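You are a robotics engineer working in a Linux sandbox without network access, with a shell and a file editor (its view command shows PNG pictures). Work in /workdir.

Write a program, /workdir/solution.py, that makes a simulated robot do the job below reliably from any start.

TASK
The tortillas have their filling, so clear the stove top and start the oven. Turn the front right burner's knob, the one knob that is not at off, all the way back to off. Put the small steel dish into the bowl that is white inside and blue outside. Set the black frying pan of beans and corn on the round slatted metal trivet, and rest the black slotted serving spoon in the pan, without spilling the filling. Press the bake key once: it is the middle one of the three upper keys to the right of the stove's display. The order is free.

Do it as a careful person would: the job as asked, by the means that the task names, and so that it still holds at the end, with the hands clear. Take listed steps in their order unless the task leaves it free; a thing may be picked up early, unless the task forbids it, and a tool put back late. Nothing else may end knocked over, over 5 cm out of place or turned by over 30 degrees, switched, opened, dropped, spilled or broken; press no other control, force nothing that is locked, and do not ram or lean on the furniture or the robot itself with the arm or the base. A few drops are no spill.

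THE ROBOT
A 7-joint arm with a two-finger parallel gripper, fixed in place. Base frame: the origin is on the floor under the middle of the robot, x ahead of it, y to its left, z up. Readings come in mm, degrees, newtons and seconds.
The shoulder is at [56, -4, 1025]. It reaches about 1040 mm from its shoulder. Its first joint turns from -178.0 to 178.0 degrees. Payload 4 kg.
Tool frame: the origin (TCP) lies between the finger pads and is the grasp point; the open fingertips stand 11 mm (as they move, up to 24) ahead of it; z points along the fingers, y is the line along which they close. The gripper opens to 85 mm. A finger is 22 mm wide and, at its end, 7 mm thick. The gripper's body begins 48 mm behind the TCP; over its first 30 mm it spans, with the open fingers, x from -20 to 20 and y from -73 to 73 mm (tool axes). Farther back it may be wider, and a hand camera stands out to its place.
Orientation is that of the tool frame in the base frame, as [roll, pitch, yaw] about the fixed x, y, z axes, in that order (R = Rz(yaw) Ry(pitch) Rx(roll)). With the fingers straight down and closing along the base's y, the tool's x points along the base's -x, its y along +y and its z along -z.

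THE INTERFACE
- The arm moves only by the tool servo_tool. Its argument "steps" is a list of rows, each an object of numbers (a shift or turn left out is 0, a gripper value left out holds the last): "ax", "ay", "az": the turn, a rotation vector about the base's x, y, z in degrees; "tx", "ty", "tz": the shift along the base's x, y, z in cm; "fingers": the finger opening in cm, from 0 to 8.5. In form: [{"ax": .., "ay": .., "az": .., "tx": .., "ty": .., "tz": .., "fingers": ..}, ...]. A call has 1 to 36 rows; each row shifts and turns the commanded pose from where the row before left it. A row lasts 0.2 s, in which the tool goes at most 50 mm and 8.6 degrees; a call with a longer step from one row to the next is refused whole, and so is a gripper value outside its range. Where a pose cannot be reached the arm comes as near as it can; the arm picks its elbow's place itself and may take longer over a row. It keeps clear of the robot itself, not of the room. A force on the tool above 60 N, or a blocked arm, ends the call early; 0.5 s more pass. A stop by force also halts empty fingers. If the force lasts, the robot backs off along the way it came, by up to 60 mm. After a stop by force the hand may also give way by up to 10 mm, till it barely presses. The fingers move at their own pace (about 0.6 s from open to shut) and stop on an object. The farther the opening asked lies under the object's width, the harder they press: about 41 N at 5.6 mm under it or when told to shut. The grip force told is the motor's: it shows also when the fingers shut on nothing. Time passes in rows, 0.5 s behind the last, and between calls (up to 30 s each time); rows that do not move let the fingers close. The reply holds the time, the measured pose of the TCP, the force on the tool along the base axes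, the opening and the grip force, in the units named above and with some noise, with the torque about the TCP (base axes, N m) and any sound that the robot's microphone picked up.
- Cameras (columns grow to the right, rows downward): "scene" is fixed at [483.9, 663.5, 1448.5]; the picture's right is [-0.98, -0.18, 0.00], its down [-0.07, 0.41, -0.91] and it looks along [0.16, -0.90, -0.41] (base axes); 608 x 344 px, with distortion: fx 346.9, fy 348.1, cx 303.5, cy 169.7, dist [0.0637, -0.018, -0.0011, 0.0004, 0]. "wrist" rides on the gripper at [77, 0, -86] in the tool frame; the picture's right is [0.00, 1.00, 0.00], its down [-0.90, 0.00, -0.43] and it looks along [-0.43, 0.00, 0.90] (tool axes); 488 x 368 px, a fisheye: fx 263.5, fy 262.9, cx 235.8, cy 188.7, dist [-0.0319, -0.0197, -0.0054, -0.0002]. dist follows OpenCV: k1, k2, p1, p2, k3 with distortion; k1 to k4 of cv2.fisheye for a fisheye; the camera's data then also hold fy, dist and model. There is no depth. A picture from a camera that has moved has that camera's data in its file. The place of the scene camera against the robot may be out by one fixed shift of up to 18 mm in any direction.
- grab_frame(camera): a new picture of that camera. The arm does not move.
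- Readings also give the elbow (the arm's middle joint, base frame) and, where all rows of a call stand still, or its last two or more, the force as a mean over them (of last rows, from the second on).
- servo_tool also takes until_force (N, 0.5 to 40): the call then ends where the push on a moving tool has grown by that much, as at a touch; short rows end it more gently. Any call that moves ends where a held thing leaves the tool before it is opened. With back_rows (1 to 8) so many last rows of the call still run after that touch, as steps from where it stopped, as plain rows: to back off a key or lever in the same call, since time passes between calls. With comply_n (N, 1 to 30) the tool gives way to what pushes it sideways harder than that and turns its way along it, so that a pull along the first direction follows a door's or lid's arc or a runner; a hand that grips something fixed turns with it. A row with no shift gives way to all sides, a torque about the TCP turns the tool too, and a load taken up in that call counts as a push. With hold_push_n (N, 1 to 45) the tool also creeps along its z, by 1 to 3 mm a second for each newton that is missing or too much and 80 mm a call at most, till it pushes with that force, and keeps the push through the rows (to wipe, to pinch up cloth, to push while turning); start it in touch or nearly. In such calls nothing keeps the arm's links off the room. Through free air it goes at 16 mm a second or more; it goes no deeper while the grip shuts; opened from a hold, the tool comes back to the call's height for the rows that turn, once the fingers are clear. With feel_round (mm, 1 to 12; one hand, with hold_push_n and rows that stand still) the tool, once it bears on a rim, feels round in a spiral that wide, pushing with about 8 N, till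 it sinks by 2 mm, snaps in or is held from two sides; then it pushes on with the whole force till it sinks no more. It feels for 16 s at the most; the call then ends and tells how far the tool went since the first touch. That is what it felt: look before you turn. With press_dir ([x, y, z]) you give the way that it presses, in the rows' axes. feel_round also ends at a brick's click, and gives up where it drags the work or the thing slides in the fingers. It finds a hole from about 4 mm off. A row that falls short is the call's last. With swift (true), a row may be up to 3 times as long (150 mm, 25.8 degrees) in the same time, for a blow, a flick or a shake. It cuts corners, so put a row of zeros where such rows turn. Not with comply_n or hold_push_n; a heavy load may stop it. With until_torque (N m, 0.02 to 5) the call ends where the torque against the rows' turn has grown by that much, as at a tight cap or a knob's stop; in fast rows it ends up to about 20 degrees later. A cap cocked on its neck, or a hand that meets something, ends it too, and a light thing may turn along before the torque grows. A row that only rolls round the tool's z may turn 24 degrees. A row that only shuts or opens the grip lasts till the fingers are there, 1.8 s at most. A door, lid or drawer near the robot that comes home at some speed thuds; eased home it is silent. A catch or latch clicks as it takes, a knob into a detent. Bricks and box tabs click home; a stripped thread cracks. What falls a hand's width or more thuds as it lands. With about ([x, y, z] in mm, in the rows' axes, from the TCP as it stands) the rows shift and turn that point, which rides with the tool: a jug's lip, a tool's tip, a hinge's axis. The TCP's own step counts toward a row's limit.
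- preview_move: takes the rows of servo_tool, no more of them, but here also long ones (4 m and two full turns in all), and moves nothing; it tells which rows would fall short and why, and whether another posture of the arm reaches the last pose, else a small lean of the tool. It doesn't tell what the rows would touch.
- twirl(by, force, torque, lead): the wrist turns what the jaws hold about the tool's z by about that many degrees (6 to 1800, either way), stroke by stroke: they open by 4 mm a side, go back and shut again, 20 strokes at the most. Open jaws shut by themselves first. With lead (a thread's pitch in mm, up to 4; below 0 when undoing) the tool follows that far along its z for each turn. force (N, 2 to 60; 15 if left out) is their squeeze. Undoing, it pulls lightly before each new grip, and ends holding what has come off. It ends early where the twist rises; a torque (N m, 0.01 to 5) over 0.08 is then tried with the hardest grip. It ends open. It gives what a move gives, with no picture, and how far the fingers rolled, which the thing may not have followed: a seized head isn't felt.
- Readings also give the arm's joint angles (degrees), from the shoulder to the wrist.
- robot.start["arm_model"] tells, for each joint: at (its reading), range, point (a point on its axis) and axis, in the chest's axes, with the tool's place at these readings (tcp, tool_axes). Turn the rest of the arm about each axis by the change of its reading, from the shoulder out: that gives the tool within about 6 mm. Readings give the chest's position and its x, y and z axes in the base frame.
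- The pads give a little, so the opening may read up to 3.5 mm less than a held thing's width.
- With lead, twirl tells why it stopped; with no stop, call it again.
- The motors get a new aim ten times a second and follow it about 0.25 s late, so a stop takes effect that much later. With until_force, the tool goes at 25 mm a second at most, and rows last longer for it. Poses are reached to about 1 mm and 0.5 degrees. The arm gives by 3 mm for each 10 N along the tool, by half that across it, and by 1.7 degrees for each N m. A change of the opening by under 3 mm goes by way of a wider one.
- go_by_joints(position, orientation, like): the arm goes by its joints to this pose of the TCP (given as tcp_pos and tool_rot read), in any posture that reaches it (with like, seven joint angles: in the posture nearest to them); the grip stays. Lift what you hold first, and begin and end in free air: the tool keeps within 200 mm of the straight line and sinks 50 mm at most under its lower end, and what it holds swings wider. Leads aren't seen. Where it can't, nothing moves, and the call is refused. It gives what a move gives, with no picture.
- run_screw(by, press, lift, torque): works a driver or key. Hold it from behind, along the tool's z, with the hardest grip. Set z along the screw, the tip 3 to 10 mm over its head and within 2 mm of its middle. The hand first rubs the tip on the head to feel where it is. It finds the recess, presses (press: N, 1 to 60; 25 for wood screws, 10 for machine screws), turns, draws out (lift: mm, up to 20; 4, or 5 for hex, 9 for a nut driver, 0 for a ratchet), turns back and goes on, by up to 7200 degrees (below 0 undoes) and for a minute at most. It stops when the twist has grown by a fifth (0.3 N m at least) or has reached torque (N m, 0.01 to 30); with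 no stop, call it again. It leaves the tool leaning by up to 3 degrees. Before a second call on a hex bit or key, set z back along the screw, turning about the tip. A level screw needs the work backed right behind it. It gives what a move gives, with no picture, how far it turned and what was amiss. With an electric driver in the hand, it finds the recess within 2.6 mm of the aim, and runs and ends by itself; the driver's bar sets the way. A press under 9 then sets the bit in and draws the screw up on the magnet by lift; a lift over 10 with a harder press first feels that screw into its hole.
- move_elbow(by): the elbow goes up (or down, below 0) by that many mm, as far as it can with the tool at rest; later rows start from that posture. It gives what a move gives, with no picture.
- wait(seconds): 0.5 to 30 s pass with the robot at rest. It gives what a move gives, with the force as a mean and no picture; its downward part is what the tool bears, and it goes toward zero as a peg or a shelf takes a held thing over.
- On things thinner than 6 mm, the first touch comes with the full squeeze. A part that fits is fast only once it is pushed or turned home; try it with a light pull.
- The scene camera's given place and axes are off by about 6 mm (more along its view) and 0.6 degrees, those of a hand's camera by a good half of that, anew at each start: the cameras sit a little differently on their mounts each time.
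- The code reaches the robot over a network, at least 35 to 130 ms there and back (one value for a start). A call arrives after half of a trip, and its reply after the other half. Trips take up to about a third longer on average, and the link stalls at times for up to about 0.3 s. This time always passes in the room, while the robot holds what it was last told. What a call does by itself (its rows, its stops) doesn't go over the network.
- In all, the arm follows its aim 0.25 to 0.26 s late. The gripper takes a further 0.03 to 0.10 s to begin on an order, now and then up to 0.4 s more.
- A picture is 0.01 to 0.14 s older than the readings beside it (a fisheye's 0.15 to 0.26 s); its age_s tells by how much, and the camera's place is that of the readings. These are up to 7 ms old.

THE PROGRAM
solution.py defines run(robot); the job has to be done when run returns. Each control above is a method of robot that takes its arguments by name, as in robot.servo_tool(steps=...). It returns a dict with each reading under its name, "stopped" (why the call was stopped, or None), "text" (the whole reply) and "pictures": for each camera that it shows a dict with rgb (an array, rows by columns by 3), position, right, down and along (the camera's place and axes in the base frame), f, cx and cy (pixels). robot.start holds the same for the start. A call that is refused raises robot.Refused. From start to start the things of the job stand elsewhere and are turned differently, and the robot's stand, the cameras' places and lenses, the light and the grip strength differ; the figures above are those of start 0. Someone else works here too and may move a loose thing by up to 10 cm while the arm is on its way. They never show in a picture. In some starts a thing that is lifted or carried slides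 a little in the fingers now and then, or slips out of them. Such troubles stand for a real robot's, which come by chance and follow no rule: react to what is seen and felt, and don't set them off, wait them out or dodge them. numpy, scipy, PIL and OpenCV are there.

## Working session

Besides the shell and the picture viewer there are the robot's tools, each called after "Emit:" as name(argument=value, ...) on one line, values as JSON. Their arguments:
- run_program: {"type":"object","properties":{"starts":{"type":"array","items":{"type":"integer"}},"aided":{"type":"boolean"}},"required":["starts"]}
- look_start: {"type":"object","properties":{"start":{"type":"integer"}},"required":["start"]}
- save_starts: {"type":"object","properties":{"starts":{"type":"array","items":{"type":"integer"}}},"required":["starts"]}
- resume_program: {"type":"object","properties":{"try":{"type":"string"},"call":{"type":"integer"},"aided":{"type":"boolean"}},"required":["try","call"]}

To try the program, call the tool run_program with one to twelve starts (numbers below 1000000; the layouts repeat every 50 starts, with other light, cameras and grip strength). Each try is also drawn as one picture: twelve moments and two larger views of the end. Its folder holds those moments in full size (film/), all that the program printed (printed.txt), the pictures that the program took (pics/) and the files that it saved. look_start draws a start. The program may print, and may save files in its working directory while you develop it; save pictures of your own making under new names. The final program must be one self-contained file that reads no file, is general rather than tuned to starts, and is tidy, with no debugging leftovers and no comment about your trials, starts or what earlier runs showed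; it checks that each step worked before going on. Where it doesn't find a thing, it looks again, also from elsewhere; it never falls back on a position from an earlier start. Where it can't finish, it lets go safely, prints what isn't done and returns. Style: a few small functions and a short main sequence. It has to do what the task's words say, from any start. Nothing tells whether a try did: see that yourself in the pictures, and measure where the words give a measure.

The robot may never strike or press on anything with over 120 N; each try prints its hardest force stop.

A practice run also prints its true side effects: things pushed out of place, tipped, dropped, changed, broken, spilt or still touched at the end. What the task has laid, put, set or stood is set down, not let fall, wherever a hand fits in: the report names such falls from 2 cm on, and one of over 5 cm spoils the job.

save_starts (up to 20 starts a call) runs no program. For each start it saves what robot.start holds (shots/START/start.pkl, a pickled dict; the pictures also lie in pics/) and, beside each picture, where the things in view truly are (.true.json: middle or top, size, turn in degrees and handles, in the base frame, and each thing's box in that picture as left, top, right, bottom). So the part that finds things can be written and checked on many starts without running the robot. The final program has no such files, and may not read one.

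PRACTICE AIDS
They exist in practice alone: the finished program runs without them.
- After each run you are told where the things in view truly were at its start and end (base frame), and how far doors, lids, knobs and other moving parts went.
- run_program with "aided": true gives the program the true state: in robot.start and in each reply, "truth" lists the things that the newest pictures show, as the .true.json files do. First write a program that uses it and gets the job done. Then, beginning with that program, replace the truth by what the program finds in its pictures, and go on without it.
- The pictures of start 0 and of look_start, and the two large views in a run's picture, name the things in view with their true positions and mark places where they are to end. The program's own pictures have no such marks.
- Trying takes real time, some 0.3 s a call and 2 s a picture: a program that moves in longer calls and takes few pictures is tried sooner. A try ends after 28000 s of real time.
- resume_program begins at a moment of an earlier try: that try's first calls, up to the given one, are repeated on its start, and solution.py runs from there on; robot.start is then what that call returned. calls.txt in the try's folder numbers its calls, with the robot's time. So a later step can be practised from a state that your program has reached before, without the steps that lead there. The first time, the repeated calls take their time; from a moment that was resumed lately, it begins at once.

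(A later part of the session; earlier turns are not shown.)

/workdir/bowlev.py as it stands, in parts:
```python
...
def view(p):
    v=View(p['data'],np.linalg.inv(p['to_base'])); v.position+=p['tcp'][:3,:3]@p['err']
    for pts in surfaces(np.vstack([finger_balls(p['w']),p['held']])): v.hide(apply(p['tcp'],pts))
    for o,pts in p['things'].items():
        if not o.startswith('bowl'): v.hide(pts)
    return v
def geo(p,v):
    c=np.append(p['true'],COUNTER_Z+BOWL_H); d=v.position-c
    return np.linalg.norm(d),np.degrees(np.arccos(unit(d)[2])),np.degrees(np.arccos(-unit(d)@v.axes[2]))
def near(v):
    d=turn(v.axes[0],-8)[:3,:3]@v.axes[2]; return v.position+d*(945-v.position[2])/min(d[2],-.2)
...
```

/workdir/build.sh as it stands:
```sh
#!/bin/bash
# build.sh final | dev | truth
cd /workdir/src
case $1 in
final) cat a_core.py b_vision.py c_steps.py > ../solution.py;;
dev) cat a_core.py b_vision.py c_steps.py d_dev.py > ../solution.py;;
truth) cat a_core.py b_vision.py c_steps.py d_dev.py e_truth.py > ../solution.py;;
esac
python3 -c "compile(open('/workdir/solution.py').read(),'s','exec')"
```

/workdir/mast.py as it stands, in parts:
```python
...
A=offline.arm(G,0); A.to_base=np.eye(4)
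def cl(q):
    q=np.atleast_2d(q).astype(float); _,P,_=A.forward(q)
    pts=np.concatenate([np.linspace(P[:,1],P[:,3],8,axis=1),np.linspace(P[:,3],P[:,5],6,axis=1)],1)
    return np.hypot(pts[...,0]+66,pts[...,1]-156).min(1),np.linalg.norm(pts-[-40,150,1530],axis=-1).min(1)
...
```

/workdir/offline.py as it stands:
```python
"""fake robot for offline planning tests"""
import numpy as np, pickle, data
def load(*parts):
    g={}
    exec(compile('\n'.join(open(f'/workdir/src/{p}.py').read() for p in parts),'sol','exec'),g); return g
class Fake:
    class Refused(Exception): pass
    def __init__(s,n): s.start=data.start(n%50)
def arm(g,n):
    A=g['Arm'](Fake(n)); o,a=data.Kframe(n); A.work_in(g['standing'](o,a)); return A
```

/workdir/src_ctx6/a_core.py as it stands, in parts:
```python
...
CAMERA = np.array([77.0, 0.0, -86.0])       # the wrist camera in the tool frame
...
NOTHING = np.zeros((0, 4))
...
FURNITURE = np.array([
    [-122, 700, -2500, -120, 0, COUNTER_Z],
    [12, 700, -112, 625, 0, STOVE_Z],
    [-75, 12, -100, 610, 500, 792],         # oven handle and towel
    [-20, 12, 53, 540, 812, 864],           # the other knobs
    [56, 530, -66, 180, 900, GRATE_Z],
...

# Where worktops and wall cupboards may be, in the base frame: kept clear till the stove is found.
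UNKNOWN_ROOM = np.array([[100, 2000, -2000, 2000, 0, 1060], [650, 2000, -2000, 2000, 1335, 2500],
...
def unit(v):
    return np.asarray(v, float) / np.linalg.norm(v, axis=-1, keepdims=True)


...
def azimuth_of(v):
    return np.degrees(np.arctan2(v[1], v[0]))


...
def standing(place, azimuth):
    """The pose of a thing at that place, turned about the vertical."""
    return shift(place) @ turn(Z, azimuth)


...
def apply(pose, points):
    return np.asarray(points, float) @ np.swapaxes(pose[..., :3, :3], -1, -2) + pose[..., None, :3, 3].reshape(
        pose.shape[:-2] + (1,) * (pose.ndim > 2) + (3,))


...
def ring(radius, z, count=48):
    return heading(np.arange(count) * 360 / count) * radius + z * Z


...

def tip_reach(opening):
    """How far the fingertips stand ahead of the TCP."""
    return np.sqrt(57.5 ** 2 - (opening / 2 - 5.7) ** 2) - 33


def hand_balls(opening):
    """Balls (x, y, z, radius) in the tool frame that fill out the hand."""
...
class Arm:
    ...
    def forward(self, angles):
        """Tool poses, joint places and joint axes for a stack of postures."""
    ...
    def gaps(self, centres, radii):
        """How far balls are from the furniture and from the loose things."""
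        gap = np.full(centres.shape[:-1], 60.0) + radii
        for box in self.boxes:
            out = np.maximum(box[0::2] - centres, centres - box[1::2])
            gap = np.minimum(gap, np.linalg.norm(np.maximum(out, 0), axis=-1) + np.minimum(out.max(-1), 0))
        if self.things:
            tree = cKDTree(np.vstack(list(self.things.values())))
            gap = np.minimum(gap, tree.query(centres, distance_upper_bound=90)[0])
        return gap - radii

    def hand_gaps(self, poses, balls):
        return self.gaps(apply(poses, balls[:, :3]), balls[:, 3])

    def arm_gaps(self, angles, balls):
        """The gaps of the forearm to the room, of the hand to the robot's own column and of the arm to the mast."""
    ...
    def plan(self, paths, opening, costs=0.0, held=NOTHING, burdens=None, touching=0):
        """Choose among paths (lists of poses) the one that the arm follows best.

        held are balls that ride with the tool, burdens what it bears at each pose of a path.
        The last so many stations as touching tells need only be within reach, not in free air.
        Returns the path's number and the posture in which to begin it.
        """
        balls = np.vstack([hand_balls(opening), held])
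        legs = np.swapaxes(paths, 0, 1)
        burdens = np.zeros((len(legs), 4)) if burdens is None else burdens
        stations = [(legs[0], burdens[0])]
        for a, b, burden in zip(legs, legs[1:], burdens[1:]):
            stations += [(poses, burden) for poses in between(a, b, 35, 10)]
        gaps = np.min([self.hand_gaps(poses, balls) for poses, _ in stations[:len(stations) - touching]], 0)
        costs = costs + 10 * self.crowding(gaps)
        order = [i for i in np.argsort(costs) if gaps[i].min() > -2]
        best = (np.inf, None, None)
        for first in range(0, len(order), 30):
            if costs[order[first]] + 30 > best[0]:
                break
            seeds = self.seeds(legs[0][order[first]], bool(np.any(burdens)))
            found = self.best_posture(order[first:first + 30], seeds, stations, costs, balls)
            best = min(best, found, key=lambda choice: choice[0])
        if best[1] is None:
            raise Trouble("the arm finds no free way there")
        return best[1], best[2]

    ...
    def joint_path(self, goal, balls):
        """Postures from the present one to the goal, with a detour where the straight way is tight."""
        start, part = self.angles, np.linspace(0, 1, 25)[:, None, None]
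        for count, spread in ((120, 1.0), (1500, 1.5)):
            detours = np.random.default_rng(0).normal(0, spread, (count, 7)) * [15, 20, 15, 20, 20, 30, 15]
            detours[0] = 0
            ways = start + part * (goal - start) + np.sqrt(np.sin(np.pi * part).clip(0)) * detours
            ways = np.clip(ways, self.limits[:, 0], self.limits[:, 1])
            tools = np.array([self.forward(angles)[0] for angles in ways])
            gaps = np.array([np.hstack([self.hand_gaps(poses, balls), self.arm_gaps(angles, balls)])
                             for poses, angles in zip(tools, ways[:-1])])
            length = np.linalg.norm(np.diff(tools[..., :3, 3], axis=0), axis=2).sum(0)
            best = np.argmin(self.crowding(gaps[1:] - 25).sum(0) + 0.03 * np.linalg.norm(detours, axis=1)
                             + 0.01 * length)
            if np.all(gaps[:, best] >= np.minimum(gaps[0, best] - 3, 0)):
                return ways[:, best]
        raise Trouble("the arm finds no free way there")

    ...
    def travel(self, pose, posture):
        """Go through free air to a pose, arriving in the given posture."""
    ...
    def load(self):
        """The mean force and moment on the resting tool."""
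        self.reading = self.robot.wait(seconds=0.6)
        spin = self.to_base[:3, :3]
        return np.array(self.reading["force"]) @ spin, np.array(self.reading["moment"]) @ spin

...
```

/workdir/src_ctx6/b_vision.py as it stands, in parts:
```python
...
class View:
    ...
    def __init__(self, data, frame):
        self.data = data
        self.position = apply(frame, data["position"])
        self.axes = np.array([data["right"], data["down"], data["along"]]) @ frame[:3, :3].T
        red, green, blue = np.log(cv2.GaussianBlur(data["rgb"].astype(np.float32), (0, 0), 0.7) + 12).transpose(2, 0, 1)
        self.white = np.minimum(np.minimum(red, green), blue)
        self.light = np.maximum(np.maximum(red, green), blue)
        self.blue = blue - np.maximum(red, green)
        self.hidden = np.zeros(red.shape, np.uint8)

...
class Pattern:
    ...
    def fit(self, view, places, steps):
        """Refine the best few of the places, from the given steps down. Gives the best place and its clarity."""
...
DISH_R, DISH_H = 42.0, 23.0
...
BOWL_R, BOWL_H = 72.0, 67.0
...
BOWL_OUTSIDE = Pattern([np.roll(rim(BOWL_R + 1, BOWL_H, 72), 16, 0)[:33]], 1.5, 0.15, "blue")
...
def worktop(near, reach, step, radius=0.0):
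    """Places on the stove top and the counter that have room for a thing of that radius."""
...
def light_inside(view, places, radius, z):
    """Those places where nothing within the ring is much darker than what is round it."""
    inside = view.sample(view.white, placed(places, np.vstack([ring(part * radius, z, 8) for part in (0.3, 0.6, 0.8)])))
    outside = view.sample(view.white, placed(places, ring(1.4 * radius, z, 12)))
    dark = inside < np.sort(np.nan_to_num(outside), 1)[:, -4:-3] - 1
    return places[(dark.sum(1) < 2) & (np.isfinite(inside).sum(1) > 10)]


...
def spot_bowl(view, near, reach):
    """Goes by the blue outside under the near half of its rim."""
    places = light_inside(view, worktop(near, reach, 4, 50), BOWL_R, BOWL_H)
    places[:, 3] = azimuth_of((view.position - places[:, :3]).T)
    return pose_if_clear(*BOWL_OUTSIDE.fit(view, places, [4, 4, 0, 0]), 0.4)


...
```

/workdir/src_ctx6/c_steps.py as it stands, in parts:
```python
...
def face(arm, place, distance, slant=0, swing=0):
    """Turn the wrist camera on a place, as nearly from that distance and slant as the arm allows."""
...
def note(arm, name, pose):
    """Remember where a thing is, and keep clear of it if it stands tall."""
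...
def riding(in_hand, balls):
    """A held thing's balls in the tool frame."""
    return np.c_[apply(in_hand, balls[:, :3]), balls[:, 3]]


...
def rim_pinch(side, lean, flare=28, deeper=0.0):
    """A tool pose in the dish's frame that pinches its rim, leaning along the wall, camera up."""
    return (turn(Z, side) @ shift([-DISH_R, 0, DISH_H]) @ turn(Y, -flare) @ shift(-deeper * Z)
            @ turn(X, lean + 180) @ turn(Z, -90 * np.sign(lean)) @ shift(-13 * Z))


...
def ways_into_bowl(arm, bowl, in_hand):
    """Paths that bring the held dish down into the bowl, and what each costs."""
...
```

View /workdir/v.png

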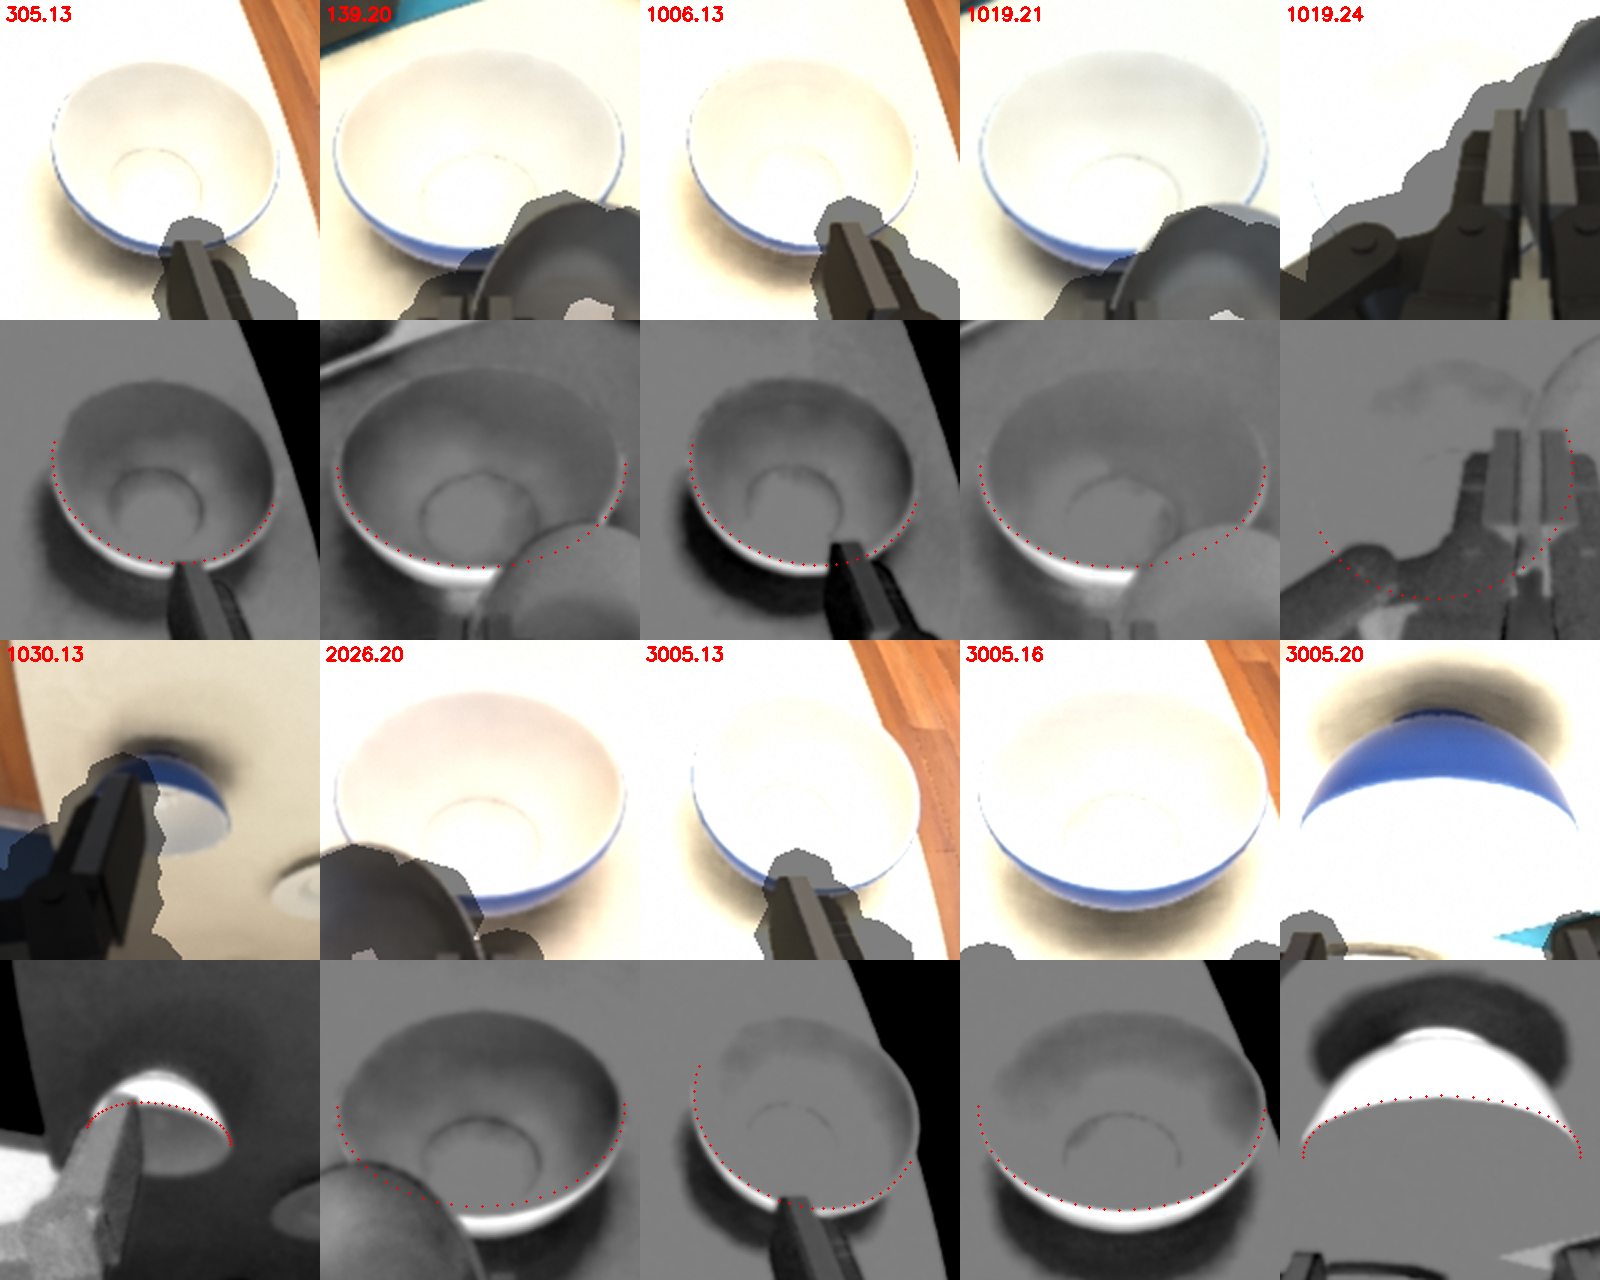

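```bash
cd /workdir && cat > t.py <<'EOF'
from bowlev import *
part=int(sys.argv[1])
S=[p for k,p in enumerate(D) if p['score']<0.5 or k%6==0]
def variants(v):
    b=v.blue.copy(); lvl=np.median(b[v.white>np.percentile(v.white,70)])
    return {'v0':b,'lvl':np.maximum(b,lvl),'zero':np.maximum(b,0),'lvl-.05':np.maximum(b,lvl-.05)}
R={}
t=time.time()
for p in S[part::2]:
    v=view(p); g=geo(p,v); n=near(v)
    places=light_inside(v,worktop(n,330,4,50),BOWL_R,BOWL_H)
    if not len(places): continue
    places[:,3]=azimuth_of((v.position-places[:,:3]).T)
    far=np.linalg.norm(places[:,:2]-p['true'],axis=1)>30
    for name,b in variants(v).items():
        v.blue=b
        pl,s=BOWL_OUTSIDE.fit(v,places,[4,4,0,0]); e=np.linalg.norm(pl[:2]-p['true'])
        pf,sf=BOWL_OUTSIDE.fit(v,places[far],[4,4,0,0])
        R.setdefault(name,[]).append((p['run'][9:]+'.%d'%p['i'],s,e,sf,*g,p['has']))
pickle.dump(R,open(f'R{part}.pkl','wb')); print(len(S),time.time()-t)
EOF
cat > t2.py <<'EOF'
import pickle,numpy as np
np.set_printoptions(suppress=True,precision=0,linewidth=200)
R=[pickle.load(open(f'R{i}.pkl','rb')) for i in (0,1)]
for k in R[0]:
    L=R[0][k]+R[1][k]; A=np.array([r[1:] for r in L],float); inv=A[:,5]<35; ok=A[:,1]<12
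    print(k,'n',len(A),'in view',inv.sum(),'right',(ok&inv).sum(),'scores',np.percentile(A[ok&inv,0],[0,5,10,25,50])*100,'false',np.sort(A[:,2])[::-1][:10]*100,'err',np.percentile(A[ok&(A[:,6]>0)&(A[:,3]<400),1],[50,90,100])*10)
    print('   missed',[(r[0],round(float(r[1]),2)) for r in L if r[6]<35 and r[2]>=12],'\n   false',[r[0] for r in sorted(L,key=lambda r:-r[3])[:4]])
EOF
export OMP_NUM_THREADS=1; (timeout 560 python3 t.py 0 & timeout 560 python3 t.py 1; wait); python3 t2.py
```

```text
156 120.35556721687317
156 127.79650855064392
v0 n 156 in view 146 right 127 scores [15. 39. 42. 47. 56.] false [41. 37. 36. 36. 36. 36. 35. 34. 34. 33.] err [15. 33. 62.]
   missed [('302.13', 0.11), ('538.13', 0.1), ('305.13', 0.23), ('1006.13', 0.35), ('1019.24', 0.15), ('3005.13', 0.27), ('3005.17', 0.36), ('3005.50', 0.22), ('3005.54', 0.25), ('3005.56', 0.24), ('3005.58', 0.15), ('305.13', 0.23), ('307.13', 0.11), ('502.13', 0.13), ('1002.13', 0.11), ('2038.13', 0.11), ('3005.16', 0.29), ('3005.55', 0.31), ('3005.57', 0.25)] 
   false ['3005.15', '104.20', '2004.20', '214.20']
lvl n 156 in view 146 right 134 scores [ 5. 32. 39. 45. 54.] false [26. 20. 20. 20. 20. 20. 18. 18. 18. 18.] err [13. 29. 58.]
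   missed [('302.13', 0.07), ('538.13', 0.12), ('1019.24', 0.09), ('3005.17', 0.17), ('3005.56', 0.11), ('3005.58', 0.07), ('307.13', 0.25), ('502.13', 0.07), ('1002.13', 0.12), ('2038.13', 0.13), ('3005.55', 0.16), ('3005.57', 0.09)] 
   false ['1023.47', '435.50', '111.21', '2009.22']
zero n 156 in view 146 right 135 scores [ 5. 27. 31. 36. 47.] false [21. 17. 16. 15. 15. 14. 14. 14. 14. 13.] err [12. 32. 49.]
   missed [('302.13', 0.06), ('538.13', 0.06), ('1019.24', 0.09), ('3005.17', 0.17), ('3005.56', 0.11), ('3005.58', 0.06), ('307.13', 0.24), ('502.13', 0.05), ('2038.13', 0.06), ('3005.55', 0.16), ('3005.57', 0.09)] 
   false ['1023.47', '3005.17', '3005.55', '1022.21']
lvl-.05 n 156 in view 146 right 134 scores [14. 34. 39. 46. 54.] false [27. 26. 23. 23. 22. 22. 22. 21. 21. 21.] err [14. 31. 62.]
   missed [('302.13', 0.08), ('538.13', 0.13), ('1019.24', 0.09), ('3005.17', 0.23), ('3005.50', 0.12), ('3005.58', 0.09), ('307.13', 0.25), ('502.13', 0.07), ('1002.13', 0.11), ('2038.13', 0.07), ('3005.55', 0.16), ('3005.57', 0.1)] 
   false ['1023.47', '2009.22', '3005.17', '435.50']
```

```bash
cd /workdir && python3 - <<'EOF'
def sub(p,old,new):
    s=open(p).read(); assert s.count(old)==1,(p,old,s.count(old)); open(p,'w').write(s.replace(old,new))
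a,b,c='src/a_core.py','src/b_vision.py','src/c_steps.py'
sub(b,'''        self.blue = blue - np.maximum(red, green)
''','''        tint = blue - np.maximum(red, green)                # it counts as blue only beyond the tint of what is white
        self.blue = np.maximum(tint, np.median(tint[self.white >= np.percentile(self.white, 70)]))
''')
sub(b,"BOWL_OUTSIDE.fit(view, places, [4, 4, 0, 0]), 0.4)","BOWL_OUTSIDE.fit(view, places, [4, 4, 0, 0]), 0.3)")
sub(a,'''# Where worktops and wall cupboards may be''','''# Loose things may stand anywhere on the counter, seen or not: the hand travels above the tallest.
LOOSE_THINGS = FURNITURE[0] + [0, 0, 0, 0, 0, 75]

# Where worktops and wall cupboards may be''')
sub(a,'''def tip_reach(opening):''','''def box_gaps(points, box):
    """How far points are outside a box; negative within it."""
    out = np.maximum(box[0::2] - points, points - box[1::2])
    return np.linalg.norm(np.maximum(out, 0), axis=-1) + np.minimum(out.max(-1), 0)


def tip_reach(opening):''')
sub(a,'''        for box in self.boxes:
            out = np.maximum(box[0::2] - centres, centres - box[1::2])
            gap = np.minimum(gap, np.linalg.norm(np.maximum(out, 0), axis=-1) + np.minimum(out.max(-1), 0))
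''','''        for box in self.boxes:
            gap = np.minimum(gap, box_gaps(centres, box))
''')
sub(a,'''    def hand_gaps(self, poses, balls):
        return self.gaps(apply(poses, balls[:, :3]), balls[:, 3])
''','''    def hand_gaps(self, poses, balls, travelling=False):
        centres, radii = apply(poses, balls[:, :3]), balls[:, 3]
        gaps = self.gaps(centres, radii)
        return np.minimum(gaps, box_gaps(centres, LOOSE_THINGS) - radii) if travelling else gaps
''')
sub(a,'''        gaps = np.min([self.hand_gaps(poses, balls) for poses, _ in stations[:len(stations) - touching]], 0)
''','''        gaps = np.min([self.hand_gaps(poses, balls, travelling=number == 0)
                       for number, (poses, _) in enumerate(stations[:len(stations) - touching])], 0)
''')
sub(a,'''np.hstack([self.hand_gaps(poses, balls), self.arm_gaps(angles, balls)])''','''np.hstack([self.hand_gaps(poses, balls, travelling=True), self.arm_gaps(angles, balls)])''')
EOF
./build.sh final; awk 'length>120' solution.py; cat seqplan.py
```

```text
"""offline: the whole sequence of planned postures with a fake robot (no vision); reports troubles and mast clearance"""
from spoonplan import *
import mast,sys
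def go(A,pose,posture):
    way=A.joint_path(posture,np.vstack([hand_balls(A.opening),A.held])); A.low=min(A.low,mast.cl(way)[1].min())
    A.reading=dict(A.reading); A.reading['joint angles']=posture; A.aim=pose
Arm.travel=go
for s in range(int(sys.argv[1]),40,2):
    T=things(s); row=[]; A=G['Arm'](offline.Fake(s)); A.low=999
    def t(name,f):
        try: r=f(); row.append(f'{name}:{r}' if r is not None else '')
        except Trouble: row.append('NO:'+name)
    for tilt,az in itertools.product((20,5),(0,30,-30)):
        t('fs',lambda:A.begin([[pointing(A.shoulder+r*heading(az)+300*Z,az,tilt,180)] for r in (220,270)],85,np.array([0,5])) or None)
    o,a=data.Kframe(s); A.work_in(standing(o,a)); pan=standing(BURNER,-95.5)
    t('f',lambda:face(A,[170,0,945],494)); t('f',lambda:face(A,[180,53,976],380)); note(A,'pan',pan)
    for y,sl in ((-250,0),(-400,0),(-650,20),(-750,40)): t('f',lambda:face(A,[130,y,915],280,sl))
    t('sv',lambda:face(A,[150,0,912],500,10))
    tilts=np.array([4,8,12,16,20]); t('knob',lambda:tilts[A.begin([[at_knob(KNOB,tl,0,up) for up in (190,60,8,-14)] for tl in tilts],50,2*tilts)])
    if 'trivet' in T:
        A.seen['trivet']=standing([*T['trivet'][:2],915],0); t('f',lambda:face(A,T['trivet'],300))
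        def carry():
            tw,goal,q=plan_carry(A,pan,(0,-20,-10,10,15,20,25,30,35,40)); p=pan@turn(Z,tw)
            if tw:
                opts=list(itertools.product((0,15,30),(0,180))); paths=[]
                for tl,roll in opts:
                    g=shift(HOOK)@pointing([0,0,0],0,tl,roll)@shift(-8*Z); arc=[pan@turn(Z,x)@g for x in np.linspace(0,tw,7)]; paths.append([shift(90*Z)@arc[0]]+arc+[shift(90*Z)@arc[-1]])
                A.forget('pan handle'); n=A.begin(paths,65,np.array([x for x,_ in opts])); note(A,'pan',p); face(A,T['trivet'],300)
            A.travel(hook(p,LOOSE,45,90),q); A.forget('pan','pan handle'); note(A,'pan',goal); face(A,goal[:3,3]+30*Z,380)
            return tw,int(azimuth_of(goal[:3,0]))
        t('carry',carry)
    o=list(itertools.product((18,-18,26,-26),(60,68),(0,180)))
    def key():
        paths=[[at_key(KEY,g,*sl) for g in (110,12,-15)] for sl in o]; n,q=A.plan(paths,0,np.array([abs(a)+b+c/10 for a,b,c in o]),touching=1); A.travel(paths[n][0],q)
    t('key',key)
    print(s,*[r for r in row if r],'head',int(A.low),flush=True)
```

```bash
cd /workdir && python3 - <<'EOF'
s=open('seqplan.py').read()
s=s.replace("A.low=min(A.low,mast.cl(way)[1].min())","A.low=min(A.low,mast.cl(way)[1].min()); B=np.vstack([hand_balls(A.opening),A.held]); A.air=min(A.air,(box_gaps(apply(A.forward(way)[0],B[:,:3]),LOOSE_THINGS)-B[:,3]).min())")
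s=s.replace("A.low=999","A.low=999; A.air=999")
s=s.replace("    if 'trivet' in T:\n","""    row.append('air%d'%A.air); A.air=999
    for pl in ([80,-620],[100,-820],[100,-380]): t('fb',lambda:face(A,[*pl,945],390,40))
    b=T.get('leftover bowl',T.get('cereal bowl'))
    if b is not None:
        b=standing([*b[:2],915],0); t('fb2',lambda:face(A,b[:3,3]+30*Z,300,40)); note(A,'bowl',b); t('fb3',lambda:face(A,b[:3,3]+30*Z,280)); t('f',lambda:face(A,[420,250,945],250))
        ih=np.linalg.inv(rim_pinch(30,-42,deeper=4.)); A.held=riding(ih,np.c_[ring(DISH_R-12,DISH_H/2,8),np.full(8,16)])
        def fb():
            face(A,b[:3,3]+30*Z,300,40); d=apply(A.aim,CAMERA)-b[:3,3]-30*Z; return int(np.linalg.norm(d)),int(np.degrees(np.arccos(unit(d)[2])))
        t('held',fb); t('fb5',lambda:face(A,b[:3,3]+30*Z,300,60,25))
        def into():
            P,C=ways_into_bowl(A,b,ih); n,q=A.plan(P,10,C); A.travel(P[n][0],q); return int(C[n]-C.min())
        t('into',into); A.held=NOTHING
    row.append('air%d'%A.air); A.air=999
    if 'trivet' in T:
""")
s=s.replace("'head',int(A.low)","'head',int(A.low),'air',int(A.air)")
s=s.replace("for tilt,az in itertools.product((20,5),(0,30,-30)):","for tilt,az in ((20,0),):").replace("for r in (220,270)],85,np.array([0,5]))","for r in (270,)],85)")
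open('seqplan.py','w').write(s)
EOF
export OMP_NUM_THREADS=1; (timeout 570 python3 seqplan.py 0 > s0.txt 2>&1 & timeout 570 python3 seqplan.py 1 > s1.txt 2>&1; wait); sort -n s0.txt s1.txt
```

```text
0 knob:4 air14 air42 carry:(0, -119) head 190 air 64
1 knob:4 air14 held:(300, 40) into:33 air10 carry:(0, -119) head 190 air 64
2 knob:4 air14 held:(299, 39) into:34 air10 carry:(25, -89) head 179 air 59
3 knob:8 air14 air39 carry:(0, -119) head 191 air 49
4 knob:8 air14 air39 carry:(0, -109) head 191 air 46
5 knob:8 air14 held:(299, 40) into:33 air10 carry:(0, -119) head 181 air 41
6 knob:8 air14 air41 carry:(0, -115) head 182 air 50
7 knob:8 air14 held:(299, 40) into:38 air10 carry:(0, -115) head 191 air 44
8 knob:4 air14 held:(299, 40) into:33 air10 carry:(20, -125) head 185 air 64
9 knob:4 air14 held:(299, 40) into:34 air10 carry:(0, -119) head 190 air 64
10 knob:4 air14 held:(299, 40) into:33 air10 carry:(0, -115) head 169 air 48
11 knob:8 air14 held:(299, 40) into:33 air10 carry:(0, -119) head 189 air 62
12 knob:4 air14 held:(299, 40) into:35 air10 carry:(0, -115) head 172 air 48
13 knob:4 air14 air43 carry:(0, -115) head 192 air 57
14 knob:4 air14 held:(360, 40) into:36 air15 carry:(0, -115) head 172 air 48
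15 knob:4 air14 held:(299, 39) into:35 air10 carry:(0, -125) head 173 air 42
16 knob:4 air14 air71 carry:(20, -109) head 182 air 64
17 knob:4 air14 held:(299, 40) into:35 air10 carry:(0, -119) head 172 air 44
18 knob:4 air14 held:(299, 40) into:35 air10 carry:(0, -119) head 173 air 42
19 knob:4 air14 held:(299, 40) into:35 air10 carry:(0, -119) head 172 air 48
20 knob:4 air14 held:(299, 40) into:35 air10 carry:(0, -119) head 172 air 48
21 knob:8 air14 held:(359, 39) into:36 air15 carry:(0, -115) head 191 air 49
22 knob:4 air14 air85 carry:(20, -119) head 185 air 64
23 knob:8 air47 air76 carry:(30, -80) head 179 air 48
24 knob:8 air14 air39 carry:(0, -115) head 191 air 49
25 knob:8 air14 air68 carry:(15, -95) head 182 air 54
26 knob:8 air14 held:(299, 40) into:34 air10 carry:(0, -130) head 186 air 64
27 knob:4 air14 air63 carry:(0, -115) head 172 air 48
28 knob:4 air14 held:(299, 40) into:34 air10 carry:(0, -109) head 190 air 64
29 knob:4 air14 air42 carry:(0, -125) head 190 air 54
30 knob:4 air48 held:(299, 40) into:34 air10 carry:(30, -85) head 176 air 64
31 knob:8 air14 air39 carry:(0, -119) head 191 air 49
32 knob:4 air14 air71 carry:(20, -100) head 181 air 64
33 knob:4 air14 held:(299, 40) into:34 air10 carry:(0, -109) head 172 air 47
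34 knob:4 air14 held:(359, 39) into:36 air15 carry:(0, -135) head 172 air 55
35 knob:4 air14 air71 carry:(20, -115) head 181 air 64
36 knob:8 air14 held:(299, 40) into:33 air10 carry:(0, -115) head 188 air 64
37 knob:4 air14 held:(299, 39) into:33 air10 carry:(0, -115) head 171 air 49
38 knob:8 air14 air39 carry:(0, -109) head 191 air 44
39 knob:8 air14 air39 carry:(0, -109) head 191 air 46
```

```bash
cd /workdir && ./build.sh dev
```

```text
(no output)
```

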